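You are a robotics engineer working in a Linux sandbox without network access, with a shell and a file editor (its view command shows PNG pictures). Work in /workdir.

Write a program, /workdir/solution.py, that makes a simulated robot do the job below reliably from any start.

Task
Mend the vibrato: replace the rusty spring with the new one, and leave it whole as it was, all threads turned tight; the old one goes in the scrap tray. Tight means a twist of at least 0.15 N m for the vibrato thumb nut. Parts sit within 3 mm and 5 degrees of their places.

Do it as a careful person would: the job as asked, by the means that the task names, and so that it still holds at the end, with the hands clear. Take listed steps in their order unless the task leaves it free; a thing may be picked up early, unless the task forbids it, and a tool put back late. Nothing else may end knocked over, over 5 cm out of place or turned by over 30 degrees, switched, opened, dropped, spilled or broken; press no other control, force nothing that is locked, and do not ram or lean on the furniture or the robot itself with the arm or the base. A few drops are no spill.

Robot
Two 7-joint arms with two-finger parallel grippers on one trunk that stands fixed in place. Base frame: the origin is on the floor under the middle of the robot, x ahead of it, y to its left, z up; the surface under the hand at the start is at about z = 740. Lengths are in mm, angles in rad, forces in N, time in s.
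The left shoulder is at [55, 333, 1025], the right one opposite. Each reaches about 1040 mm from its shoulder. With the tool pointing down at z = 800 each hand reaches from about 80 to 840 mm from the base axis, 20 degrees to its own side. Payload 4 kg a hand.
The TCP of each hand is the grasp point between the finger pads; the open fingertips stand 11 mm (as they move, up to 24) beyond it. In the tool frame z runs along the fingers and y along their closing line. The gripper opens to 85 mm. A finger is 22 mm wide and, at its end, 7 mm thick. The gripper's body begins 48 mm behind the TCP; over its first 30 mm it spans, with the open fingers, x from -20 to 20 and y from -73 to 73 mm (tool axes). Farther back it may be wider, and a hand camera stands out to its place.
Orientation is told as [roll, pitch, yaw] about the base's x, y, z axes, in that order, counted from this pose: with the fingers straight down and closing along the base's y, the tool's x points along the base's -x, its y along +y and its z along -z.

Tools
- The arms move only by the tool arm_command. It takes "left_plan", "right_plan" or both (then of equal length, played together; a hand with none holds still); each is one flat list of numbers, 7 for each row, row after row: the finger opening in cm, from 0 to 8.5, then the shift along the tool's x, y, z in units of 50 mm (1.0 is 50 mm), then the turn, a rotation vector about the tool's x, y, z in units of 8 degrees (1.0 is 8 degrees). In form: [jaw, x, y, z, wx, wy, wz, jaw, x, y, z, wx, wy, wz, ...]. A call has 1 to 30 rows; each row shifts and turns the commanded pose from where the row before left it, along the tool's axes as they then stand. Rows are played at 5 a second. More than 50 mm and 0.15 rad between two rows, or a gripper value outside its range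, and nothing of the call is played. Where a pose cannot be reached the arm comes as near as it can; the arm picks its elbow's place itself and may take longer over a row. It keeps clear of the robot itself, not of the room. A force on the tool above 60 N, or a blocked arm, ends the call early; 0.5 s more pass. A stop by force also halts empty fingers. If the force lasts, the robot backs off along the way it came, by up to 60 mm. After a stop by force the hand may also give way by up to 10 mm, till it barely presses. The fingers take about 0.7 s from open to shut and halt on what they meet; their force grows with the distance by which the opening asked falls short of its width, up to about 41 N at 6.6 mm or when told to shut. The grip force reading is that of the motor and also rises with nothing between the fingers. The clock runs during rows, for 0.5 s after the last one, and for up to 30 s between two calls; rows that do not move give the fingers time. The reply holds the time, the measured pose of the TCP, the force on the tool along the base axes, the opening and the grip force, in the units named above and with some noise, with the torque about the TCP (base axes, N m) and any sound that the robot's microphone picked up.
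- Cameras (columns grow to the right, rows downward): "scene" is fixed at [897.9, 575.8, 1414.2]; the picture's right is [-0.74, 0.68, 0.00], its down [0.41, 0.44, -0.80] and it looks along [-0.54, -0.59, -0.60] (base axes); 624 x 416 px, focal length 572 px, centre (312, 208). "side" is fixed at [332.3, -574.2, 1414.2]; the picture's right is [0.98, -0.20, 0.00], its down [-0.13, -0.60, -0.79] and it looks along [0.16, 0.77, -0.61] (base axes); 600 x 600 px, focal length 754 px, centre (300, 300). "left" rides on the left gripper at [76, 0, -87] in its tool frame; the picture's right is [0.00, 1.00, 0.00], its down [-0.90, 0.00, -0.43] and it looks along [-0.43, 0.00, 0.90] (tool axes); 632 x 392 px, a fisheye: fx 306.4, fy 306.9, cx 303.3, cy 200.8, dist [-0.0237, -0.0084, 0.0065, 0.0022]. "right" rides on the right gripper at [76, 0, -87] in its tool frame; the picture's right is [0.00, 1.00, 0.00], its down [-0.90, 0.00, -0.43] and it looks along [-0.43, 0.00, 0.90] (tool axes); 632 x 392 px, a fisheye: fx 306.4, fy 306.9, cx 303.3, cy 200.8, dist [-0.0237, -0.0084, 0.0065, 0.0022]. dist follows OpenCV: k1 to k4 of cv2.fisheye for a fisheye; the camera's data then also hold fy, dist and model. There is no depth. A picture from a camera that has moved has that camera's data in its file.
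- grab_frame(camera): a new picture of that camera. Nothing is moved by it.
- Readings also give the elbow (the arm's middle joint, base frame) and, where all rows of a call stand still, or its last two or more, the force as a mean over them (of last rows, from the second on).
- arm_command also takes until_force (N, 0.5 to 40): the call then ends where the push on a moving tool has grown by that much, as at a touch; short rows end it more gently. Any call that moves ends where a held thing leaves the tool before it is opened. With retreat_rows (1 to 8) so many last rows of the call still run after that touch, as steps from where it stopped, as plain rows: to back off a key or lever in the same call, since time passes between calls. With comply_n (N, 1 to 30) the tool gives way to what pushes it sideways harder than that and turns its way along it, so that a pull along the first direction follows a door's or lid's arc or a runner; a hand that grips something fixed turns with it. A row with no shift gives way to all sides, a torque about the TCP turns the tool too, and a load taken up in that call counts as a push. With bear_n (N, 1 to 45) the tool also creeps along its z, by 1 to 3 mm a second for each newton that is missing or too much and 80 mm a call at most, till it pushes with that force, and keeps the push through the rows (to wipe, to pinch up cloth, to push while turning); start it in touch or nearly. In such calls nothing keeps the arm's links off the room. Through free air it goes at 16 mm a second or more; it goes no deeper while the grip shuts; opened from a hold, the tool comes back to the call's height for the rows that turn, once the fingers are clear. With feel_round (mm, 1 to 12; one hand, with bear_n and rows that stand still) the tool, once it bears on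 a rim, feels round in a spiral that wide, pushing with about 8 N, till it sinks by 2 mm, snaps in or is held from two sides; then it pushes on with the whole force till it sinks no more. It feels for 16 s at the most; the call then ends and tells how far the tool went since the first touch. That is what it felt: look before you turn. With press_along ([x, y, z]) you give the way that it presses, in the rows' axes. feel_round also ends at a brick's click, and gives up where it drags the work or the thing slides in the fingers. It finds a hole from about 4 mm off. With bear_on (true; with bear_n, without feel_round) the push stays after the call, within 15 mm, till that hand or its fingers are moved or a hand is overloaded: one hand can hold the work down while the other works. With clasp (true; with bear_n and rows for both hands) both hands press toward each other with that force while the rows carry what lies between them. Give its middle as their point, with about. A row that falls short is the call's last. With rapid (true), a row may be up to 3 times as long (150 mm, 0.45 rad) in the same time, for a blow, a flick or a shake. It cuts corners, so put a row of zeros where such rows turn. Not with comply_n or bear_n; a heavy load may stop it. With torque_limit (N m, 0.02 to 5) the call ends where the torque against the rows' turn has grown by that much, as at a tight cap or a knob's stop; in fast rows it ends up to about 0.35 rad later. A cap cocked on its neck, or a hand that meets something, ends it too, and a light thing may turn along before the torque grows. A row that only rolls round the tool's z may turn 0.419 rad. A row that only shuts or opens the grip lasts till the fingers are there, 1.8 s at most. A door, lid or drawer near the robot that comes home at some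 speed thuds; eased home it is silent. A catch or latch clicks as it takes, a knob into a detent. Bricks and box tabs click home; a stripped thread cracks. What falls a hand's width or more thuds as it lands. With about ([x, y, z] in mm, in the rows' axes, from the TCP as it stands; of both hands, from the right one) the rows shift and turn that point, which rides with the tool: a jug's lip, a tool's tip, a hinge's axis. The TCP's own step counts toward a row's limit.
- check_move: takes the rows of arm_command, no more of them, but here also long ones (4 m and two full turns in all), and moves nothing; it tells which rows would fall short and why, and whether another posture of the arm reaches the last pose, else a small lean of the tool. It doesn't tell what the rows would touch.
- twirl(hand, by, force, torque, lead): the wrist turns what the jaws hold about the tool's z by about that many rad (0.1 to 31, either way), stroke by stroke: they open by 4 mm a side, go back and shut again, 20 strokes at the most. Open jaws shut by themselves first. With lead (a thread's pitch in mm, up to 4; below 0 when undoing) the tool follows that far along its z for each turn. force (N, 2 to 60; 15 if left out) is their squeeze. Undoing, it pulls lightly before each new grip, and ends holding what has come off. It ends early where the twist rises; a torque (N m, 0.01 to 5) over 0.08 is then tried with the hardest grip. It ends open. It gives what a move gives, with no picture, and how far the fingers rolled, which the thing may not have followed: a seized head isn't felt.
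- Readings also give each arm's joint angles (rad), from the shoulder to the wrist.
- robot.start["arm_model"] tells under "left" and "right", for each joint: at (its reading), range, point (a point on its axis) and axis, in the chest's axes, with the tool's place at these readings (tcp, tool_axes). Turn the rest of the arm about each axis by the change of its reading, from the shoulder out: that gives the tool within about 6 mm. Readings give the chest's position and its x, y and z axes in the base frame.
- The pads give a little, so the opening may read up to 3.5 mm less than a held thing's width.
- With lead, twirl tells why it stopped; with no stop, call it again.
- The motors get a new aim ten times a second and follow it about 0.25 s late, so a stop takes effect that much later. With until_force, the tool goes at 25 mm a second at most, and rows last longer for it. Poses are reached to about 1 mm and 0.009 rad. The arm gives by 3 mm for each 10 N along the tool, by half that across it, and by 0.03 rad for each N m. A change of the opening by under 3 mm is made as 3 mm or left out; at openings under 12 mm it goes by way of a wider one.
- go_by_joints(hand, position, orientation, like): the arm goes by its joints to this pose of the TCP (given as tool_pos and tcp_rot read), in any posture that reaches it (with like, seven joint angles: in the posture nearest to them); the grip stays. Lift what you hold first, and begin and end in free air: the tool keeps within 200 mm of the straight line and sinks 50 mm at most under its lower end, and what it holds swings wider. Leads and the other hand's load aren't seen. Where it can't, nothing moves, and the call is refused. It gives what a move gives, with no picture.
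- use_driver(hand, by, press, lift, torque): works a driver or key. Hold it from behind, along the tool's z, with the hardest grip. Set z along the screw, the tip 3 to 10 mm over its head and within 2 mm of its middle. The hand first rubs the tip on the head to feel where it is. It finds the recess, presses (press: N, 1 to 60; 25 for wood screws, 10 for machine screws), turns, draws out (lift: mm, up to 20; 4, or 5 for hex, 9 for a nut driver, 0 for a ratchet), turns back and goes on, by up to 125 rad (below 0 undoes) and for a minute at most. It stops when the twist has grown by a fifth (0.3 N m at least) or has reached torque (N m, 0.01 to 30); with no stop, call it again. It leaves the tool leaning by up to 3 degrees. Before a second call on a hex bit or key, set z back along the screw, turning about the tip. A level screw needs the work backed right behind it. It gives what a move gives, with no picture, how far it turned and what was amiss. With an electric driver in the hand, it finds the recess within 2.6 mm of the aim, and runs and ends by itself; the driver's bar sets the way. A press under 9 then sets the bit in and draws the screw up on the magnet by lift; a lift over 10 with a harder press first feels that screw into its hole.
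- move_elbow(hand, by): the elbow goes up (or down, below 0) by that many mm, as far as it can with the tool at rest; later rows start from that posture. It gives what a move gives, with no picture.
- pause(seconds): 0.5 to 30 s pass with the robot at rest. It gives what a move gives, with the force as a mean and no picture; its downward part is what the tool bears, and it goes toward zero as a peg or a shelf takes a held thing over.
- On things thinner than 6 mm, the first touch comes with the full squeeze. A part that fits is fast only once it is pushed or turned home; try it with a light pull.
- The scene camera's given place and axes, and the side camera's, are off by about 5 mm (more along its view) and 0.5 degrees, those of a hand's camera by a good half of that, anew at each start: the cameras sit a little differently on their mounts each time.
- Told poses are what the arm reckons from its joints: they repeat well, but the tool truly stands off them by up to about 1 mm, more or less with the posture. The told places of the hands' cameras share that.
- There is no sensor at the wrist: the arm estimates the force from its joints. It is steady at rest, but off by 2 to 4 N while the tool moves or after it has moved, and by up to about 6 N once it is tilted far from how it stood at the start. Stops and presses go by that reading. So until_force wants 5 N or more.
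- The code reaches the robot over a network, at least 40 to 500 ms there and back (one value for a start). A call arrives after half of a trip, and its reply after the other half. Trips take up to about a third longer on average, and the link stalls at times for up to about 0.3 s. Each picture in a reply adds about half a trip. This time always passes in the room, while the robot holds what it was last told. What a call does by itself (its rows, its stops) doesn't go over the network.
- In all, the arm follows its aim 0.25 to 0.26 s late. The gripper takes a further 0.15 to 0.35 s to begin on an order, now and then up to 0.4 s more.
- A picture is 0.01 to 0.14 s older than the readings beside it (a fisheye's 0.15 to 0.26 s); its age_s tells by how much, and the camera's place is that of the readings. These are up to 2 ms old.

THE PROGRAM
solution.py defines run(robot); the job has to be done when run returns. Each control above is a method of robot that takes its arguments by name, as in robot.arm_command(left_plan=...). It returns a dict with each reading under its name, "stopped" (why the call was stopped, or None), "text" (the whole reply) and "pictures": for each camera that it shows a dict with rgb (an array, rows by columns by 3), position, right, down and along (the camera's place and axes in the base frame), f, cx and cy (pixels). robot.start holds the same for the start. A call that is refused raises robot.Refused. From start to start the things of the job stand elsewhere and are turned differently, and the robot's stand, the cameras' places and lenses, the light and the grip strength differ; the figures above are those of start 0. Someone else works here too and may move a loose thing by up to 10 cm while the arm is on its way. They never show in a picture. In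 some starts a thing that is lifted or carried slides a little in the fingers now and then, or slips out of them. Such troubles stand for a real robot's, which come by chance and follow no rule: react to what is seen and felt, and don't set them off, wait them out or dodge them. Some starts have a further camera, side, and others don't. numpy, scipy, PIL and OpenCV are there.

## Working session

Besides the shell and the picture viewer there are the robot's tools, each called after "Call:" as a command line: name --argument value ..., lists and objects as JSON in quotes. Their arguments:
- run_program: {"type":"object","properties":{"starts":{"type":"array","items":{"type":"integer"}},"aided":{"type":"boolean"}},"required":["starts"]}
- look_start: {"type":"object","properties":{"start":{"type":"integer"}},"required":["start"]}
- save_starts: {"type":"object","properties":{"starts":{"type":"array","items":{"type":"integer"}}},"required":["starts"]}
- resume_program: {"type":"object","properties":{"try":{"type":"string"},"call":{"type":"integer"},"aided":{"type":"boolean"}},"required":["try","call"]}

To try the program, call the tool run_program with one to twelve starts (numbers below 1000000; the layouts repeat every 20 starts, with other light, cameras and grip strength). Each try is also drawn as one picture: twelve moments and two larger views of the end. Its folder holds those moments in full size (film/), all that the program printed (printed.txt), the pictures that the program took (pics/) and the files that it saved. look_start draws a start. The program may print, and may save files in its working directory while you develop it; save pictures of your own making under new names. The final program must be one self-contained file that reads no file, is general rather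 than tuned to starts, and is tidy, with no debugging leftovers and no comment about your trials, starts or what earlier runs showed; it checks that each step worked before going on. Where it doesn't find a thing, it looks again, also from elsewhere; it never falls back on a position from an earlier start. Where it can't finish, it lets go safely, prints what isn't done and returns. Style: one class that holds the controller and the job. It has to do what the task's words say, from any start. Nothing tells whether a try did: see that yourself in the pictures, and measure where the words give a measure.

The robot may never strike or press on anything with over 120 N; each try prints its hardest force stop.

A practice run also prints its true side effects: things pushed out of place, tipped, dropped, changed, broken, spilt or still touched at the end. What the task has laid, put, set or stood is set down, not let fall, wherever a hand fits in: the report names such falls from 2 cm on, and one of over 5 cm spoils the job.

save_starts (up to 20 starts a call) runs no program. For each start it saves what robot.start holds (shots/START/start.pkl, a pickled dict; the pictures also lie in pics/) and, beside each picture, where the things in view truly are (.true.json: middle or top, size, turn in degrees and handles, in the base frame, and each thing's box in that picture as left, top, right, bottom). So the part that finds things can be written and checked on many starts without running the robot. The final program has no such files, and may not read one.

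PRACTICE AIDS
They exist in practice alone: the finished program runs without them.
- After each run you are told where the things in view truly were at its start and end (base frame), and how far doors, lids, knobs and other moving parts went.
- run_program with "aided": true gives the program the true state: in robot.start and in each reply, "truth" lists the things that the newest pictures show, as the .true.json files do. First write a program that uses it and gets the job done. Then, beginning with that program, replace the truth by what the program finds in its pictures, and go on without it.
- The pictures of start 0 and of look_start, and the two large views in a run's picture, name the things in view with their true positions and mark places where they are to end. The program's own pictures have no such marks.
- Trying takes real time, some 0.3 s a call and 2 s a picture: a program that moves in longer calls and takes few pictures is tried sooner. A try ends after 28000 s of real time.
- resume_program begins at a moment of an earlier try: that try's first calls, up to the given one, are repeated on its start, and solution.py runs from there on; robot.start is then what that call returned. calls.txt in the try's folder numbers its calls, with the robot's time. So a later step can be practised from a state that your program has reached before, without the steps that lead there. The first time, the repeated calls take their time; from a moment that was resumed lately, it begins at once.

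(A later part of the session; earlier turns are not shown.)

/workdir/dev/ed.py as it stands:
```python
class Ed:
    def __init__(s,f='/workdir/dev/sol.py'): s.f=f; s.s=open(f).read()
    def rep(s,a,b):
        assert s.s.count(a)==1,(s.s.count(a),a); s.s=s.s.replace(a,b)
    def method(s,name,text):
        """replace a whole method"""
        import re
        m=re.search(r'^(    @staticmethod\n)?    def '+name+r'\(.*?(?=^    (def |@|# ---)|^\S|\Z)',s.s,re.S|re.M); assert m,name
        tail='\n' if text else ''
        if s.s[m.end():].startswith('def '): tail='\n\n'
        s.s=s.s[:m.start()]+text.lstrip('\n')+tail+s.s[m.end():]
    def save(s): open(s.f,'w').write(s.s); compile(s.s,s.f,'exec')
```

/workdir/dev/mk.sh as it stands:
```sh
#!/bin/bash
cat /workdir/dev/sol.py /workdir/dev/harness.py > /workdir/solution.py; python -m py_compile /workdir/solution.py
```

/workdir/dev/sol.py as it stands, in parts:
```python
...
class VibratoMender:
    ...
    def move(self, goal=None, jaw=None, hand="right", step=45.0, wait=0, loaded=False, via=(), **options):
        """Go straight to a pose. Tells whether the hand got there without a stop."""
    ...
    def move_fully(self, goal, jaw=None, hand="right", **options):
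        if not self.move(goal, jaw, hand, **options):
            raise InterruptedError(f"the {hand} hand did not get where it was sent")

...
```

```bash
cd /workdir/dev; ls ../runs | tail -12; cat harness.py; grep -n '!!' ../runs/027_start1006/log.txt | head -30
```

```text
025_start1008
025_start1009
025_start1011
025_start1037
026_start1004
026_start1006
026_start1012
026_start1013
027_start1004
027_start1006
027_start1015
027_start1016


# ======================= practice harness (logging only) =======================
import sys, pickle, time, traceback
np.set_printoptions(precision=2, suppress=True, linewidth=250)
_TN = {'vibrato thumb nut': 'nut', 'vibrato handle': 'handle', 'spring cap': 'cap', 'rusty spring': 'old', 'spring': 'new', 'red scrap dish': 'tray', 'spring vibrato': 'vib'}
_log = open('log.txt', 'w', buffering=1)
def L(*a): print(*a, file=_log)
def _P(p): return None if p is None else '[%s | %s]' % (' '.join('%.1f' % x for x in p[:3]), ' '.join('%.1f' % x for x in np.degrees(p[3:6])))
_DROPS = 0
_DROP_P = {NUT: .2, CAP: .12, OLD: .1, NEW: .12, HANDLE: .1}
class _Spy:
    def __init__(s, r): s.r = r; s.start = r.start; s.Refused = r.Refused; s.n = 0; s.m = None; s.truth = {}; s.drops = _DROPS; s.rng = np.random.default_rng(int(abs(r.start['right_tool_pos'][1]) * 100))
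    def __getattr__(s, name):
        def call(**k):
            f = sys._getframe(1); chain = []
            while f and len(chain) < 3:
                n = f.f_code.co_name
                if n not in ('move', 'move_fully', 'call', 'wrapped', '<lambda>', 'insist', 'bring', 'run', '<module>'): chain.append(n)
                f = f.f_back
            drop = name == 'arm_command' and s.m.held and 'travel' in chain and s.drops and 'right_plan' in k and s.rng.random() < _DROP_P.get(s.m.held.name, 0)
            if drop:
                s.drops -= 1; plan = np.reshape(k['right_plan'], (-1, 7)).copy(); jaw = plan[-1, 0]
                plan[max(0, s.rng.integers(len(plan)) - 2):, 0] = jaw + 2.2; L('!! INJECTED drop', s.m.held.name, chain)
                s.r.arm_command(right_plan=plan.ravel().tolist()); s.n += 1; k = dict(right_plan=[float(jaw), 0, 0, 0, 0, 0, 0])
            try: o = getattr(s.r, name)(**k)
            except Exception as e: L('REFUSED', name, str(e)[:300]); raise
            s.n += 1
            if name == 'check_move': L(s.n, 'check_move', o['text'][:300].replace('\n', ' / ')); return o
            h = 'left' if 'left_plan' in k or k.get('hand') == 'left' else 'right'
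            if name == 'grab_frame':
                tr = [t for t in o.get('truth') or [] if t['name'] in _TN]
                s.truth.update({t['name']: t for t in tr})
                L(s.n, 'LOOK', '<'.join(chain), ' '.join('%s%s y%d t%d' % (_TN[t['name']], [int(x) for x in t['centre']], t['yaw'], t['tilt']) for t in tr))
                if s.m.held:
                    for t in tr:
                        if _TN[t['name']] == {NUT: 'nut', CAP: 'cap', HANDLE: 'handle', OLD: 'old', NEW: 'new'}[s.m.held.name]:
                            L('   > inhand', _TN[t['name']], to_own(s.m.measured(), t['centre']) - s.m.held.offset - (48 * np.cos(s.m.held.yaw) * (s.m.held.name == HANDLE), 0, 0), 'tilt', t['tilt'])
                m = s.m; pic = dict(o['pictures']['right']); pic['rgb'] = cv2.imencode('.png', pic['rgb'])[1]
                st = {a: b for a, b in m.__dict__.items() if a not in ('robot', 'reading', 'wall_distance', 'bare_mat', 'low_ground')}
                st['held'] = None if m.held is None else dict(vars(m.held))
                st['maps'] = [np.packbits(m.bare_mat), np.packbits(m.low_ground)]
                pickle.dump(dict(pic=pic, truth=o.get('truth'), read={a: b for a, b in {**m.reading, **o}.items() if a not in ('pictures', 'truth', 'arm_model')}, state=st), open('k%03d.pkl' % s.n, 'wb'))
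                return o
            L(s.n, 't%.0f' % o['clock'], '<'.join(chain), h[0], name[:3], _P(np.r_[o[h + '_tool_pos'], o[h + '_tcp_rot'][::-1]]), 'F', o[h + '_wrist_force'], 'w', o[h + '_grip_width'], 'q7', o[h + '_joint angles'][6],
              'STOP ' + o['stopped'][:110] if o.get('stopped') else '', 'SHORT' if 'out of reach' in o['text'] else '', o.get('heard', ''), o.get('fingers rolled', ''), o.get('the right tool went since the first touch', ''))
            if name == 'go_by_joints': L('   joints', o[h + '_joint angles'])
            return o
        return call
def _watch(name, show):
    f = getattr(VibratoMender, name)
    def wrapped(self, *a, **k):
        try: r = f(self, *a, **k)
        except (InterruptedError, RuntimeError) as e:
            if not getattr(e, 'seen', 0): L('!!', type(e).__name__, name, e); e.seen = 1
            raise
        t = show(self, a, r)
        if t: L('   >', name, t)
        return r
    setattr(VibratoMender, name, wrapped)
def _fr(s, a, r):
    return None if sys._getframe(2).f_code.co_name in ('detect', '<listcomp>') else '%s %s -> %s %.2f' % (a[0], _P(a[2]), _P(r[0]), r[1])
_watch('detect', lambda s, a, r: a[0] + ' ' + ' '.join('%s %.2f' % (_P(p), q) for p, q in r))
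_watch('fit_resting', _fr)
_watch('fit', lambda s, a, r: None if sys._getframe(2).f_code.co_name == 'fit_resting' else '%s %.2f mount %s' % (_P(r[0]), r[1], _P(s.mount)))
_watch('plan_grasp', lambda s, a, r: '%s cost %.1f jaw %.0f yaw %.2f pitch %.2f' % (_P(r.hand), r.cost, r.jaw, r.yaw, r.pitch))
_watch('handle_on_vibrato', lambda s, a, r: _P(r) or 'none')
_watch('feel_way_home', lambda s, a, r: '%s %s offset %s' % (s.held.name, r, (s.measured() - a[0])[:3]))
_watch('free_spot', lambda s, a, r: _P(r))
_watch('lower', lambda s, a, r: 'goal %s touch %s' % (_P(a[0]), r))
_watch('close_on', lambda s, a, r: '%s %s' % (r, s.held and s.held.offset))
_watch('insist', lambda s, a, r: 'DONE %s' % [getattr(x, '__name__', x) for x in a])
_watch('bring', lambda s, a, r: None)
for _n in ('tighten', 'prepare', 'find_vibrato'): _watch(_n, lambda s, a, r: None)
_SAG = True
_put_on = VibratoMender.put_on
def put_on(self):
    name = self.held.name
    if name == HANDLE and getattr(self, 'sagged', None): self.sagged = False; self.left_hand_away()
    _put_on(self)
    if _SAG and name == HANDLE and not hasattr(self, 'sagged'):
        self.sagged = True; L('!! INJECTED sag')
        self.move(self.aim['left'] + np.r_[axes(self.site) @ (45, 0, 0), 0, 0, 0], hand='left')
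VibratoMender.put_on = put_on
_watch('all_is_home', lambda s, a, r: '%s rise %.1f' % (r, s.nut_rise))


def run(robot):
    spy = _Spy(robot); spy.m = m = VibratoMender(spy)
    try: m.run()
    except Exception:
        L(traceback.format_exc()); print('crash')
    L('END', m.reading['clock'], 'cpu', time.process_time())
267:!! INJECTED sag
382:!! InterruptedError bring the thumb nut slipped out of the fingers
425:!! InterruptedError bring the handle is not on the stud
486:!! InterruptedError bring the handle has slid in the fingers, or something is in its way
532:!! InterruptedError lower the handle slipped out of the fingers
550:!! InterruptedError bring the handle is not on the stud
557:!! InterruptedError plan_grasp there is no room to grasp the handle
614:!! InterruptedError bring the right hand did not get where it was sent
621:!! InterruptedError bring the right hand did not get where it was sent
628:!! InterruptedError bring the right hand did not get where it was sent
635:!! InterruptedError bring the right hand did not get where it was sent
642:!! InterruptedError bring the right hand did not get where it was sent
649:!! InterruptedError bring the right hand did not get where it was sent
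656:!! InterruptedError bring the right hand did not get where it was sent
663:!! InterruptedError bring the right hand did not get where it was sent
670:!! InterruptedError bring the right hand did not get where it was sent
677:!! InterruptedError bring the right hand did not get where it was sent
684:!! InterruptedError bring the right hand did not get where it was sent
685:!! RuntimeError insist too many tries went wrong
```

```bash
cd /workdir/dev; sed -n 550,630p ../runs/027_start1006/log.txt | cut -c1-230
```

```text
!! InterruptedError bring the handle is not on the stud
356 t888 travel<look_at<find r arm [473.7 165.5 879.4 | 92.1 0.3 -0.1] F [-3.1, -0.5, -0.5] w 59.9 q7 -2.342     
357 LOOK look<look_at<find new[474, 101, 802] y-11 t0 cap[474, 101, 818] y-117 t0 handle[500, 211, 786] y-83 t160 nut[387, 40, 759] y-111 t0 old[475, -118, 770] y-102 t0 vib[500, 107, 793] y-88 t0 tray[474, -117, 766] y168 t0
   > detect handle [513.9 192.5 756.3 | 102.4 0.0 0.0] 0.74
358 t892 travel<look_at<find r arm [459.5 196.1 878.3 | -168.0 0.1 0.2] F [-2.3, -0.1, -0.4] w 59.9 q7 -0.777     
359 LOOK look<look_at<find new[474, 101, 802] y-11 t0 cap[474, 101, 818] y-117 t0 handle[500, 211, 786] y-83 t160 nut[387, 40, 759] y-111 t0 old[475, -118, 770] y-102 t0 vib[500, 107, 793] y-88 t0 tray[474, -117, 766] y168 t0
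   > detect handle [492.3 282.7 756.3 | 272.9 0.0 0.0] 0.76
!! InterruptedError plan_grasp there is no room to grasp the handle
360 t894 travel<look_at<find r arm [459.1 170.4 878.4 | -167.6 0.1 0.0] F [-3.4, 0.3, -0.7] w 59.9 q7 -0.756     
361 t896 travel<look_at<find r arm [459.0 170.6 878.7 | -87.0 -0.2 -0.2] F [-2.7, 1.4, 1.8] w 59.9 q7 0.319     
362 LOOK look<look_at<find new[474, 101, 802] y-11 t0 cap[474, 101, 818] y-117 t0 handle[500, 211, 786] y-83 t160 nut[387, 40, 759] y-111 t0 old[475, -118, 770] y-102 t0 vib[500, 107, 793] y-88 t0 tray[474, -117, 766] y168 t0
   > detect handle 
363 t900 travel<look_at<handle_on_vibrato r arm [474.3 100.4 943.4 | 2.0 -0.1 0.3] F [-4.8, 0.7, -0.4] w 59.9 q7 1.836     
364 LOOK look<look_at<handle_on_vibrato new[474, 101, 802] y-11 t0 cap[474, 101, 818] y-117 t0 handle[500, 211, 786] y-83 t160 nut[387, 40, 759] y-111 t0 old[475, -118, 770] y-102 t0 vib[500, 107, 793] y-88 t0 tray[474, -117, 766]
365 t908 travel<look_at<handle_on_vibrato r arm [499.1 75.2 943.8 | 123.6 -0.2 -0.2] F [-3.9, 1.0, -0.6] w 59.9 q7 -1.969     
366 t910 travel<look_at<handle_on_vibrato r arm [502.0 71.5 943.1 | 92.0 0.1 0.1] F [-2.5, 1.9, 0.0] w 59.9 q7 -2.466     
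367 LOOK look<look_at<handle_on_vibrato new[474, 101, 802] y-11 t0 cap[474, 101, 818] y-117 t0 handle[500, 211, 786] y-83 t160 nut[387, 40, 759] y-111 t0 old[475, -118, 770] y-102 t0 vib[500, 107, 793] y-88 t0 tray[474, -117, 766]
368 t913 travel<look_at<handle_on_vibrato r arm [525.2 102.2 942.9 | -178.1 0.0 0.2] F [-3.4, -0.8, -0.2] w 59.9 q7 -0.974     
369 LOOK look<look_at<handle_on_vibrato new[474, 101, 802] y-11 t0 cap[474, 101, 818] y-117 t0 handle[500, 211, 786] y-83 t160 nut[387, 40, 759] y-111 t0 old[475, -118, 770] y-102 t0 vib[500, 107, 793] y-88 t0 tray[474, -117, 766]
   > fit [627.6 29.3 747.4 | 90.4 0.2 0.0] 0.02 mount [-1.0 -1.5 3.0 | -0.1 0.1 0.0]
   > fit [627.7 28.2 747.6 | 90.5 0.3 0.0] 0.03 mount [-1.0 -1.5 3.0 | -0.1 0.1 0.0]
   > fit [627.9 23.8 747.7 | 91.0 -0.0 0.0] 0.04 mount [-1.0 -1.5 3.0 | -0.1 0.1 0.0]
   > fit [626.9 123.7 746.4 | 270.7 -1.3 0.0] 0.17 mount [-1.0 -1.5 3.0 | -0.1 0.1 0.0]
   > fit [626.8 128.5 746.8 | 270.8 -0.7 0.0] 0.09 mount [-1.0 -1.5 3.0 | -0.1 0.1 0.0]
   > fit [626.7 130.7 747.0 | 270.9 -0.5 0.0] 0.09 mount [-1.0 -1.5 3.0 | -0.1 0.1 0.0]
   > fit [507.1 167.5 802.3 | 97.0 20.6 0.0] 0.90 mount [-1.0 -1.5 3.0 | -0.1 0.1 0.0]
   > fit [507.1 166.7 802.8 | 96.9 20.7 0.0] 0.96 mount [-1.0 -1.5 3.0 | -0.1 0.1 0.0]
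   > fit [507.1 166.7 803.0 | 96.9 20.8 0.0] 0.97 mount [-1.0 -1.5 3.0 | -0.1 0.1 0.0]
   > fit [493.3 281.2 758.5 | 276.9 -21.2 0.0] 0.79 mount [-1.0 -1.5 3.0 | -0.1 0.1 0.0]
   > fit [492.3 293.6 754.3 | 276.6 -20.8 0.0] 0.79 mount [-1.0 -1.5 3.0 | -0.1 0.1 0.0]
   > fit [489.8 319.1 747.5 | 276.3 -19.1 0.0] 0.77 mount [-1.0 -1.5 3.0 | -0.1 0.1 0.0]
   > fit [514.4 100.3 831.8 | 96.5 22.5 0.0] 0.68 mount [-1.0 -1.5 3.0 | -0.1 0.1 0.0]
   > fit [514.2 100.8 831.8 | 96.4 22.7 0.0] 0.63 mount [-1.0 -1.5 3.0 | -0.1 0.1 0.0]
   > fit [513.3 110.6 829.3 | 96.5 23.5 0.0] 0.65 mount [-1.0 -1.5 3.0 | -0.1 0.1 0.0]
   > fit [503.9 199.5 787.3 | 281.8 -15.3 0.0] 0.44 mount [-1.0 -1.5 3.0 | -0.1 0.1 0.0]
   > fit [501.8 204.0 789.0 | 279.1 -21.3 0.0] 0.49 mount [-1.0 -1.5 3.0 | -0.1 0.1 0.0]
   > fit [501.8 203.4 789.1 | 279.0 -21.3 0.0] 0.49 mount [-1.0 -1.5 3.0 | -0.1 0.1 0.0]
   > fit [516.3 85.7 826.8 | 88.9 28.3 0.0] 0.27 mount [-1.0 -1.5 3.0 | -0.1 0.1 0.0]
   > fit [544.1 116.9 780.8 | 118.3 -9.3 0.0] 0.30 mount [-1.0 -1.5 3.0 | -0.1 0.1 0.0]
   > fit [532.5 91.3 839.8 | 105.6 24.1 0.0] 0.30 mount [-1.0 -1.5 3.0 | -0.1 0.1 0.0]
   > fit [501.7 204.9 788.7 | 279.1 -22.3 0.0] 0.48 mount [-1.0 -1.5 3.0 | -0.1 0.1 0.0]
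   > fit [495.7 207.6 796.0 | 296.5 5.2 0.0] 0.26 mount [-1.0 -1.5 3.0 | -0.1 0.1 0.0]
   > fit [495.5 205.3 797.5 | 298.8 9.1 0.0] 0.24 mount [-1.0 -1.5 3.0 | -0.1 0.1 0.0]
   > fit [549.8 69.0 783.5 | 114.6 -19.3 0.0] 0.27 mount [-1.0 -1.5 3.0 | -0.1 0.1 0.0]
   > fit [542.7 70.0 810.0 | 108.1 6.1 0.0] 0.33 mount [-1.0 -1.5 3.0 | -0.1 0.1 0.0]
   > fit [543.1 68.8 808.6 | 108.2 5.4 0.0] 0.31 mount [-1.0 -1.5 3.0 | -0.1 0.1 0.0]
   > fit [509.8 167.5 797.7 | 288.3 -5.7 0.0] 0.38 mount [-1.0 -1.5 3.0 | -0.1 0.1 0.0]
   > fit [510.0 165.3 799.2 | 287.1 -8.1 0.0] 0.42 mount [-1.0 -1.5 3.0 | -0.1 0.1 0.0]
   > fit [511.5 151.0 813.5 | 293.4 17.2 0.0] 0.24 mount [-1.0 -1.5 3.0 | -0.1 0.1 0.0]
   > handle_on_vibrato [507.1 166.7 802.8 | 96.9 20.7 0.0]
   > plan_grasp [503.2 199.2 810.4 | 96.9 0.0 0.0] cost 3.2 jaw 29 yaw 0.00 pitch 0.36
370 t920 travel<pick_up<fetch r arm [504.1 199.1 845.3 | 96.8 0.1 0.1] F [-1.2, -0.2, -0.6] w 28.8 q7 -2.457     
371 t921 travel<pick_up<fetch r arm [503.0 198.7 836.0 | 97.0 0.0 0.1] F [-3.1, -0.1, 0.3] w 28.8 q7 -2.461     
372 LOOK look<pick_up<fetch new[474, 101, 802] y-11 t0 cap[474, 101, 818] y-117 t0 handle[500, 211, 786] y-83 t160 nut[387, 40, 759] y-111 t0 old[475, -118, 770] y-102 t0 vib[500, 107, 793] y-88 t0 tray[474, -117, 766] y168 t0
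   > fit_resting handle [507.1 166.7 802.8 | 96.9 20.7 0.0] -> [506.9 166.0 803.1 | 96.9 20.7 0.0] 0.99
373 t922 pick_up<fetch<get_hold_of r arm [502.9 197.8 823.8 | 97.0 0.0 0.1] F [-1.2, -0.4, 0.4] w 28.8 q7 -2.464     
374 t924 lower<pick_up<fetch r arm [502.5 198.2 810.3 | 97.0 0.1 0.2] F [-3.1, -0.4, 1.5] w 28.8 q7 -2.468     
   > lower goal [503.0 198.5 810.4 | -263.1 0.0 0.0] touch None
375 t926 close_on<pick_up<fetch r arm [502.5 198.4 810.8 | 97.0 0.0 0.2] F [-3.0, -0.3, 1.5] w 14.8 q7 -2.468     
   > close_on True [-32.74  -0.    -7.71]
376 t928 pick_up<fetch<get_hold_of r arm [502.6 198.3 823.2 | 97.0 0.0 0.1] F [-1.5, 1.2, 0.1] w 14.8 q7 -2.463     
377 check_move every row is in reach
   > free_spot [380.2 163.2 778.9 | 92.1 -20.7 0.0]
378 t930 travel<set_down<park r arm [501.7 197.7 977.1 | 96.8 -0.3 -0.1] F [-1.8, 1.0, -1.6] w 14.8 q7 -2.334  SHORT   
!! InterruptedError bring the right hand did not get where it was sent
379 LOOK look<check_grasp<put_on new[474, 101, 802] y-11 t0 cap[474, 101, 818] y-117 t0 handle[501, 206, 946] y-83 t131 nut[387, 40, 759] y-111 t0 old[475, -118, 770] y-102 t0 vib[500, 107, 793] y-88 t0 tray[474, -117, 766] y168 t
   > inhand handle [ -7.09  -0.22 -23.43] tilt 131
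   > fit_resting handle [505.6 165.2 969.2 | 96.8 20.4 -0.1] -> [505.6 165.2 969.2 | 96.8 20.4 -0.1] 0.00
380 check_move every row is in reach
   > free_spot [380.2 163.2 778.9 | 92.1 -20.7 0.0]
381 t932 travel<set_down<park r arm [501.7 196.1 984.4 | 96.8 -0.4 -0.3] F [-2.4, 0.7, -1.8] w 14.8 q7 -2.328  SHORT   
!! InterruptedError bring the right hand did not get where it was sent
382 LOOK look<check_grasp<put_on new[474, 101, 802] y-11 t0 cap[474, 101, 818] y-117 t0 handle[500, 206, 954] y-84 t131 nut[387, 40, 759] y-111 t0 old[475, -118, 770] y-102 t0 vib[500, 107, 793] y-88 t0 tray[474, -117, 766] y168 t
   > inhand handle [ -5.44   0.7  -22.76] tilt 131
   > fit_resting handle [505.6 163.6 976.5 | 96.8 20.3 -0.3] -> [505.6 163.6 976.5 | 96.8 20.3 -0.3] 0.00
383 check_move every row is in reach
   > free_spot [380.2 163.2 778.9 | 92.1 -20.7 0.0]
384 t934 travel<set_down<park r arm [500.8 195.2 990.9 | 96.8 -0.6 -0.5] F [-1.5, 1.2, -2.1] w 14.8 q7 -2.328  SHORT   
!! InterruptedError bring the right hand did not get where it was sent
385 LOOK look<check_grasp<put_on new[474, 101, 802] y-11 t0 cap[474, 101, 818] y-117 t0 handle[499, 205, 961] y-84 t131 nut[387, 40, 759] y-111 t0 old[475, -118, 770] y-102 t0 vib[500, 107, 793] y-88 t0 tray[474, -117, 766] y168 t
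   > inhand handle [ -5.64   0.9  -22.29] tilt 131
```

```bash
cd /workdir/dev; cp sol.py sol_027.py; cat > /tmp/e1.py <<'EOF'
from ed import Ed
e=Ed()
e.rep('''            if first[Z] > here[Z] + 1:
                self.move_fully(first, step=step)
''','''            if first[Z] > here[Z] + 1 and not self.move(first, step=step) and self.reading["stopped"]:
                raise InterruptedError("the right hand was held back as it rose")
''')
e.save()
EOF
python - <<'EOF'
import sys; sys.path.insert(0,'.'); exec(open('/tmp/e1.py').read())
EOF
sed -i 's/^_SAG = True/_SAG = False/' harness.py; ./mk.sh; grep -n '^_SAG\|^_DROPS' ../solution.py; awk 'length>120' sol.py; sed -n 460,815p sol.py
```

```text
1385:_DROPS = 0
1450:_SAG = False
        mount = view.mount if mount is None else mount
        seen = ((points - view.eye) @ view.axes - mount[:3]) @ Rotation.from_rotvec(mount[3:]).as_matrix()
        radius = np.hypot(seen[..., 0], seen[..., 1]) + 1e-9
        angle = np.minimum(np.arctan2(radius, seen[..., 2]), 1.5)
        bent = angle * np.polyval([*view.bend[::-1], 1.0], angle ** 2) / radius
        return seen[..., :2] * bent[..., None] * view.focal + view.centre

    def covered(self, view, bodies, grow=0):
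        """The pixels behind these convex bodies."""
        mask = np.zeros(view.light.shape, np.uint8)
        for points in bodies:
            edge = outline(points, np.zeros(6), view.eye)[0] if points[:, Z].max() < view.eye[Z] - 40 else points
            cv2.fillConvexPoly(mask, cv2.convexHull(np.round(self.project(view, edge)).astype(np.int32)), 1)
        return cv2.dilate(mask, np.ones((2 * grow + 1, 2 * grow + 1), np.uint8)) > 0

    def make_view(self, picture, hand="right"):
        red, green, blue = cv2.split(cv2.GaussianBlur(picture["rgb"].astype(np.float32), (0, 0), 0.7))
        light = red + green + blue + 30
        view = SimpleNamespace(
            eye=np.array(picture["position"]), axes=np.column_stack([picture[k] for k in ("right", "down", "along")]),
            focal=np.array([picture["f"], picture["fy"]]), centre=np.array([picture["cx"], picture["cy"]]),
            bend=picture["dist"], mount=self.mount if hand == "right" else np.zeros(6), light=light)
        other = "left" if hand == "right" else "right"
        bodies = [to_base(self.measured(hand), finger_points(self.reading[hand + "_grip_width"], k)) for k in (-1, 1)]
        bodies.append(to_base(self.measured(hand), slab(0, 0, 24, 40, 2, (44, 60))))
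        others = to_base(self.measured(other), hand_points(self.jaw[other]))
        others = others[(others - view.eye) @ view.axes[:, 2] > 20]
        rows, columns = np.indices(light.shape)
        view.hidden = (self.covered(view, bodies + ([others] if len(others) > 3 else []), grow=4)
                       | (np.hypot(columns - view.centre[0], rows - view.centre[1]) > 1.04 * view.focal[0]))

        warmth, redness = (red - blue) / light, (red - green) / light
        mat = ramp(warmth, -0.035, -0.07)
        table = ramp((green - (red + blue) / 2) / light, 0.012, 0.028) * ramp(redness, -0.01, -0.032)
        thing = (1 - mat) * (1 - table)
        no_glare = ramp(red / (cv2.dilate(red, np.ones((13, 13), np.uint8)) + 1), 0.6, 0.85)
        sample = mat >= min(0.9, mat.max())
        view.mat_light = np.median(light[sample])
        shade = light / view.mat_light
        pale = ramp(shade, 0.85, 1.1)
        no_shadow = np.maximum(pale, ramp(warmth - np.median(warmth[sample]), 0.075, 0.1))
        grey = 100 * thing * no_shadow * ramp(warmth + 0.04 * ramp(shade, 1.3, 1.6), 0.10, 0.07)
        view.features = {
            "warm": red - blue, "cool": blue - red, "bright": green, "dark": -green,
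            "mat": 100 * mat, "table": 100 * table,
            "grey": grey, "dark grey": grey * ramp(shade, 1.7, 1.3),
            "pale grey": grey if self.held else grey * pale * ramp(warmth, 0.06, 0.04),
            "brass": 100 * thing * ramp(redness, 0.125, 0.085) * ramp(red / view.mat_light, 0.2, 0.3)
                     * np.maximum(ramp(warmth, 0.05, 0.11), ramp(red / view.mat_light, 0.36, 0.48) * no_glare),
            "rust": 100 * ramp(warmth, 0.06, 0.14) * ramp(blue / view.mat_light, 0.34, 0.26)
                    * ramp(green - blue - (0.05 + 0.1 * ramp(shade, 0.5, 0.8)) * (red - blue), -1, 5),
            "red": 100 * ramp(redness, 0.16, 0.22)}
        for image in view.features.values():
            image[view.hidden] = np.nan
        return view

    def look(self):
        self.reading.update(self.robot.grab_frame(camera="right"))
        view = self.make_view(self.reading["pictures"]["right"])
        self.check_still_held()
        if self.board is not None and not self.held:
            self.map_ground(view)
        return view

    def plan_view(self, view, image, height, every=1):
        """The image as it falls on the level plane at this height."""
        grid = GRID[::every, ::every]
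        pixels = self.project(view, np.dstack([grid, np.full(grid.shape[:2], height)])).astype(np.float32)
        return cv2.remap(image, pixels[..., 0], pixels[..., 1], cv2.INTER_LINEAR, borderValue=np.nan)

    def map_ground(self, view):
        """Note where the mat is bare, and where the leaflet or something unseen may stand."""
        mat = self.plan_view(view, view.features["mat"], self.site[Z])
        table = self.plan_view(view, view.features["table"], self.site[Z] - BOARD_HEIGHT)
        steep = np.linalg.norm(GRID - view.eye[:2], axis=-1) < view.eye[Z] - self.site[Z]
        self.bare_mat = np.where(steep & np.isfinite(mat), mat > 50, self.bare_mat | (mat > 50) & ~self.low_ground)
        self.low_ground |= (mat > 50) | (table > 50)
        tall = ~self.low_ground & (GRID[..., X] > self.site[X]) & (self.distance_map([self.board]) > 0)
        core = cv2.distanceTransform(tall.astype(np.uint8), cv2.DIST_L2, 5) > 25
        tall = (tall & (cv2.distanceTransform((~core).astype(np.uint8), cv2.DIST_L2, 5) < 36)).astype(np.uint8)
        self.wall_distance = CELL * (cv2.distanceTransform(1 - tall, cv2.DIST_L2, 5)
                                     - cv2.distanceTransform(tall, cv2.DIST_L2, 5))

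    def fit(self, model, pose, views, free, reaches=(8, 5, 3, 3), calibrate=False):
        """Move a model until its outline lies on the pictures' edges. Gives the pose and the share of edges met."""
        free = [*free, *(range(6, 12) if calibrate else ()), 12]
        spread = np.array([15, 15, 15, 0.4, 0.4, 0.4, 4, 4, 4, 0.01, 0.01, 0.01, 0.4])[free]
        for reach in reaches:
            marks, in_sight = [], 0
            for view, (points, feature) in product(views, model):
                middle, behind, ahead = outline(points, pose, view.eye)
                pixels = self.project(view, to_base(pose, middle))
                along = self.project(view, to_base(pose, ahead)) - self.project(view, to_base(pose, behind))
                normals = along[:, ::-1] * (-1, 1) / (np.linalg.norm(along, axis=1, keepdims=True) + 1e-9)
                offsets, found, seen = edge_offsets(view.features[feature], pixels, normals, reach)
                near = view.focal[0] / np.linalg.norm(to_base(pose, points.mean(axis=0)) - view.eye)
                marks.append((view, middle[found], (pixels + normals * offsets[:, None])[found], normals[found], near))
                in_sight += seen.sum()
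            if sum(len(mark[1]) for mark in marks) < 8:
                return pose, 0.0

            def misses(change):
                moved, blur = shifted(pose, *change[:6]), np.clip(change[12], -1.5, 1.5)
                return blur + np.concatenate([
                    ((self.project(shot, to_base(moved, own), shot.mount + change[6:12]) - edge) * normal).sum(axis=1)
                    for shot, own, edge, normal, _ in marks])

            change = np.zeros(13)
            miss = misses(change)
            slope = np.column_stack([(misses(1e-3 * np.eye(13)[i]) - miss) / 1e-3 for i in free])
            pull = np.r_[np.zeros(6), self.mount, 0][free]
            for _ in range(6):
                weight = 1 / (1 + ((miss + slope @ change[free]) / (reach / 5)) ** 2)
                change[free] = -np.linalg.solve(slope.T @ (slope * weight[:, None]) + np.diag(spread ** -2.0),
                                                slope.T @ (miss * weight) + pull / spread ** 2)
            miss = misses(change)
            pose = shifted(pose, *change[:6])
            self.mount += change[6:12]
        allowed = np.concatenate([np.full(len(mark[1]), max(1.1, 0.9 * mark[4])) for mark in marks])
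        return pose, float((np.abs(miss) < allowed).sum() / max(in_sight, 14))

    # ------------------------------------------------- finding the vibrato

    def match(self, views, level, layers, boxes, pattern, allowed=True):
        """The level pose at which a pattern is best met, and how well.

        Each layer is a feature and its height. From the distances to the boxes, the pattern tells for each
        layer where the feature should be high and where low.
        """
        images = [sum(np.nan_to_num(self.plan_view(view, view.features[feature], level + height, 2) / 50 - 1)
                      for view in views) / len(views) for feature, height in layers]
        span = np.arange(-45, 46) * 2 * CELL
        around = np.stack(np.meshgrid(span, span), axis=-1).reshape(-1, 2)
        matches = []
        for yaw in np.radians(np.arange(0, 360, 3)):
            masks = pattern(*self.distances(around, self.boxes(make_pose((0, 0, 0), yaw), boxes)).T)
            kernels = [(high / high.sum() - low / low.sum()).reshape(len(span), -1) for high, low in masks]
            score = allowed * sum(cv2.filter2D(image, -1, kernel.astype(np.float32), borderType=cv2.BORDER_CONSTANT)
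                                  for image, kernel in zip(images, kernels)).ravel()
            matches.append((make_pose((*GRID[::2, ::2].reshape(-1, 2)[score.argmax()], level), yaw), score.max()))
        return max(matches, key=lambda match: match[1])

    def spot_vibrato(self, views):
        """Rough pose: a block on the mat, with the bright plate toward one end. None if there is none."""
        def pattern(block, plate):
            return ((block > 0) & (block < 24), (block < 0) & (block > -24)), (plate < 0, (plate > 0) & (block < 0))

        level = TABLE_Z + BOARD_HEIGHT if self.site is None else self.site[Z]
        pose, score = self.match(views, level, [("mat", 30), ("brass", 36)], VIBRATO_BOXES[:2], pattern)
        return pose if score > 0.9 else None

    def find_vibrato(self):
        views = [self.make_view(self.reading["pictures"][hand], hand) for hand in ("right", "left")]
        self.stand_by("left", 0)
        self.stand_by("right", 85)
        for position in (None, (420, -50, 1040), (420, 150, 1040), (420, -250, 1040)):
            if position:
                self.move(self.unwound(make_pose(position)), wait=1)
                views = [self.look()]
            for view in views:
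                self.site = self.spot_vibrato([view])
                if self.site is not None:
                    return
        raise RuntimeError("the vibrato is nowhere to be seen")

    def survey(self):
        """Look at the vibrato from four sides, which also tells how the camera sits on the hand."""
        for _ in range(4):
            views = []
            sides = [(-20, -20, 1), (15, -25, 0), (10, 0, 3), (0, 0, 2)]
            hands = [self.unwound(shifted(self.site, x, y, 150, yaw=-k * QUARTER + 2 * QUARTER)) for x, y, k in sides]
            for hand in sorted(hands, key=lambda pose: -pose[YAW]):
                self.move(hand, 85, wait=1)
                views.append(self.look())
            rough = self.spot_vibrato(views)
            if rough is None:
                rough = self.spot_vibrato(views[-1:])
            if rough is not None:
                self.mount[:] = 0
                self.site, share = self.fit(VIBRATO + NUT_IN_PLACE, rough, views, (X, Y, Z, YAW),
                                            (12, 8, 5, 3, 3), calibrate=True)
                if share > 0.7:
                    return views
        raise RuntimeError("the vibrato could not be measured")

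    def measure_nut_top(self, first_try=3.0):
        """Touch the top of the nut with the fingertips and give its height."""
        nominal = raised(self.site, THINGS[NUT].level + THINGS[NUT].height + finger_reach(12))
        nominal[YAW] = self.aim["right"][YAW]
        self.move_fully(raised(nominal, 25), 12, wait=1)
        self.move(raised(nominal, first_try), step=4, until_force=10)
        height = self.lower(raised(nominal, -14), step=1.0)
        self.move_fully(raised(nominal, 40))
        if height is None:
            raise InterruptedError("the nut is not where it was seen")
        return height - finger_reach(self.reading["right_grip_width"])

    def take_stock(self):
        """Measure the vibrato and the board, and make sure that the new spring and the tray are there."""
        views = self.survey()
        level = self.measure_nut_top(first_try=12.0) - THINGS[NUT].level - THINGS[NUT].height
        self.mount[:3] += (0, 0, level - self.site[Z]) @ views[0].axes
        self.site[Z] = level
        self.move_fully(self.unwound(shifted(self.site, 0, 0, 190)), 85)
        self.move_fully(self.unwound(shifted(self.site, -90, 0, 190)), wait=1)
        views.append(self.look())
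        self.site, _ = self.fit(VIBRATO + NUT_IN_PLACE, self.site, views, (X, Y, YAW), (5, 3, 3), calibrate=True)

        mat = np.any([self.plan_view(view, view.features["mat"], level) > 50 for view in views], axis=0)
        mat = cv2.morphologyEx(mat.astype(np.uint8), cv2.MORPH_OPEN, np.ones((5, 5), np.uint8))
        _, labels, stats, _ = cv2.connectedComponentsWithStats(mat)
        mat = GRID[labels == 1 + stats[1:, cv2.CC_STAT_AREA].argmax()]
        centre, size, angle = cv2.minAreaRect(mat.astype(np.float32))
        self.board = (*centre, np.radians(angle), size[0] / 2 + 4, size[1] / 2 + 4, level)
        for view in views:
            self.map_ground(view)
        for name in (TRAY, NEW):
            seen = [found for view in views[-2:] for found in self.detect(name, view)]
            self.loose[name] = max(seen, key=lambda found: found[1])[0] if seen else self.find(name)

    def check_vibrato(self):
        """Measure the vibrato again and keep the rest under its handle. Tells whether both have stayed put."""
        for attempt in range(4):
            view = self.look()
            for start in (self.site, None):
                start = self.spot_vibrato([view]) if start is None else start
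                if start is None:
                    continue
                site, share = self.fit(VIBRATO, start, [view], (X, Y, YAW))
                if share > 0.6:
                    site[YAW] = self.site[YAW] + wrap(site[YAW] - self.site[YAW])
                    moved, self.site = apart(site, self.site), site
                    if self.rest is not None and apart(shifted(site, 130), shifted(self.rest, 130)) < 5:
                        return moved < 2.5
                    self.set_rest()
                    return False
            self.travel(shifted(self.site, 0, 0, 150 + 15 * attempt))
        raise RuntimeError("the vibrato is no longer to be seen")

    # ------------------------------------------------ finding loose things

    def model(self, name, view):
        """The thing's shape, with a feature made for it in this view: its colour, less what only looks like it."""
        image = view.features[THINGS[name].colour].copy()
        fixed = [to_base(self.site, slab(x, y, a - 3, b, 1, (top - 14, top))) for x, y, a, b, top in VIBRATO_BOXES[2:]]
        fixed += [to_base(self.on_stud(other), piece) for other in self.stack if other != HANDLE
                  for piece in THINGS[other].pieces]
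        if name == HANDLE:
            image[self.covered(view, fixed + [to_base(self.site, slab(-12.9, -26, 76, 45, 13, (30, 36)))], 2)] = np.nan
        elif "grey" in THINGS[name].colour:
            brass = [to_base(self.site, VIBRATO[0][0])]
            if self.where(HANDLE) is not None:
                brass += [to_base(self.where(HANDLE), piece) for piece in THINGS[HANDLE].pieces]
            image[self.covered(view, brass, grow=3) & (view.light > 1.75 * view.mat_light)] = 0
            image[self.covered(view, fixed, grow=1)] = np.nan
        view.features[name] = image if name == HANDLE else solid(image)
        return [(HANDLE_FACE if name == HANDLE else THINGS[name].pieces[0], name)]

    def resting(self, name, seen, view, yaw, pitch):
        """The pose of a thing that rests on something and whose middle lies on the ray to the seen point."""
        half = THINGS[name].width / 2 if pitch else THINGS[name].height / 2
        for floor in np.unique(self.floors(name != TRAY)[:, 5])[::-1]:
            position = view.eye + (seen - view.eye) * (floor + half - view.eye[Z]) / (seen[Z] - view.eye[Z])
            if self.support(position, name != TRAY) >= floor:
                break
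        return make_pose(position, yaw, pitch)

    def detect(self, name, view):
        """All that may be this thing in the view, as (pose, share of its outline that is met), the best first."""
        thing, model = THINGS[name], self.model(name, view)
        height = self.site[Z] + thing.height / 2
        mask = (self.plan_view(view, view.features[name], height) > 50).astype(np.uint8)
        thinnest = {OLD: 5, NEW: 5, CAP: 1}.get(name, 3)
        mask = cv2.morphologyEx(mask, cv2.MORPH_OPEN, np.ones((thinnest, thinnest)))
        near_ground = cv2.dilate(self.low_ground.astype(np.uint8), np.ones((21, 21), np.uint8)) > 0
        area = {HANDLE: 2900, TRAY: 9300}.get(name) or np.pi * thing.width ** 2 / 4
        diagonal = np.linalg.norm(np.ptp(np.vstack(thing.pieces), axis=0)[[X, Z]])
        taken = self.covered(view, [to_base(self.site, slot) for slot in SLOTS]
                             + [to_base(self.loose[other], piece) for other in self.loose.keys() - {name, TRAY}
                                for piece in THINGS[other].pieces])
        found = []
        for contour in cv2.findContours(mask, cv2.RETR_EXTERNAL, cv2.CHAIN_APPROX_NONE)[0]:
            points = GRID[contour[:, 0, 1], contour[:, 0, 0]].astype(np.float32)
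            centre, size, angle = cv2.minAreaRect(points)
            seen = np.array([*centre, height])
            cell = self.cells(seen[None])
            on_board = self.distances(seen[None], [self.board])[0, 0] < 20
            if not 0.2 * area < cv2.contourArea(points) + 2 * len(points) < 5 * area or max(size) > 2 * diagonal:
                continue
            if not (on_board or near_ground[cell][0]) or self.wall_distance[cell][0] < 0 or seen[X] < NEAREST:
                continue
            yaw = np.radians(angle) + (QUARTER if size[1] > size[0] else 0)
            if name == HANDLE:
                starts = [shifted(self.resting(name, seen, view, yaw + turn, 0), -48) for turn in (0, np.pi)]
            elif name == TRAY:
                starts = [self.resting(name, seen, view, yaw + turn, 0) for turn in (0, QUARTER)]
            else:
                starts = [self.resting(name, seen, view, 0, 0)]
                starts += [self.resting(name, seen, view, k * np.pi / 6, QUARTER) for k in range(6)]
            fits = [self.fit_resting(name, model, start, view, (14, 8, 5, 3, 3)) for start in starts]
            pose, share = max(fits, key=lambda fit: fit[1] + (self.coils_agree(fit[0], view) if name in (OLD, NEW)
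                                                              else -0.08 * fit[0][PITCH]))
            shape = self.covered(view, [to_base(pose, piece) for piece in thing.pieces])
            if share > 0.4 and view.hidden[shape].mean() < 0.25 and taken[shape].mean() < 0.55:
                found.append((pose, share))
        return sorted(found, key=lambda fit: -fit[1])

    def coils_agree(self, pose, view):
        """How much the stripes in the picture speak for a spring that lies so, rather than for one that stands."""
        if pose[PITCH] == 0:
            return 0.0
        span = np.arange(-9, 9.1, 0.5)
        patch = np.dstack([*np.meshgrid(span, span), np.full((len(span), len(span)), 9)])
        pixels = self.project(view, to_base(make_pose(pose[:3], pose[YAW]), patch)).astype(np.float32)
        stripes = cv2.remap(view.light, *cv2.split(pixels), cv2.INTER_LINEAR)
        across, along = np.square(np.gradient(stripes)).sum(axis=(1, 2))
        return (along - across) / (along + across + 1) - 0.4

    def fit_resting(self, name, model, pose, view, reaches=(8, 5, 3, 3), free=(X, Y)):
        """Fit a thing that keeps its height and its lean."""
        (points, feature), = model
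        lying = abs(np.sin(pose[PITCH])) > 0.9
        lean = 0.0 if name == HANDLE else pose[PITCH]
        # Polished flanks mirror the ground and do not show.
        points = to_base(make_pose((0, 0, 0), 0, lean), points * ((0.73, 0.73, 1) if name == NEW and lying else 1))
        if name == NUT and lying:
            points = slab(0, 0, 5.4, 10, 3, (6.0,))
        elif name in (NUT, CAP) and not lying:
            points[:, Z] = np.maximum(points[:, Z], points[:, Z].max() - 2)
        if Y in free and (name in (HANDLE, TRAY) or lying):
            free += (YAW,)
        level, share = self.fit([(points, feature)], shifted(pose, pitch=-lean), [view], free, reaches)
        bodies = [to_base(level, piece) for piece in (THINGS[name].pieces if name == HANDLE else [points])]
        image = view.features[name]
        inside, rim, around = (self.covered(view, bodies, grow) & np.isfinite(image) for grow in (0, 3, 6))
        inside, around = (image[mask].sum() / (mask.sum() + 10) for mask in (inside, around & ~rim))
        contrast = inside - 1.5 * around if name in (NUT, CAP) else inside
        return shifted(level, pitch=lean), share * ramp(contrast, 40, 70)

    def handle_on_vibrato(self):
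        """The pose of a handle that lies or leans on the vibrato, from what sticks out beyond the plate, or None."""
        def pattern(bar):
            return [(bar < 0, (bar > 3) & (bar < 13))]

        views = [self.look_at(shifted(self.site, x, y), self.site[YAW] + turn, 190)
                 for x, y, turn in ((0, 30, -QUARTER), (-60, -26, 0), (0, -80, QUARTER))]
        model = [self.model(HANDLE, view) for view in views][0]
        near = self.distance_map(self.boxes(self.site, VIBRATO_BOXES[:1]))[::2, ::2].ravel() < 60
        fits = []
        for height in (5, 20, 35, 50, 65):
            rough, _ = self.match(views, self.site[Z] + height, [(HANDLE, 3)], [(0, 0, 89, 8, 0)], pattern, near)
            for turn, pitch in product((0, np.pi), (-0.22, 0, 0.22)):
                start = shifted(shifted(rough, yaw=turn, pitch=pitch), -48)
                pose, share = self.fit(model, start, views, (X, Y, Z, YAW, PITCH), (14, 10, 6, 4, 3))
                bodies = [to_base(pose, piece) for piece in THINGS[HANDLE].pieces]
                inside = [view.features[HANDLE][self.covered(view, bodies)] for view in views]
```

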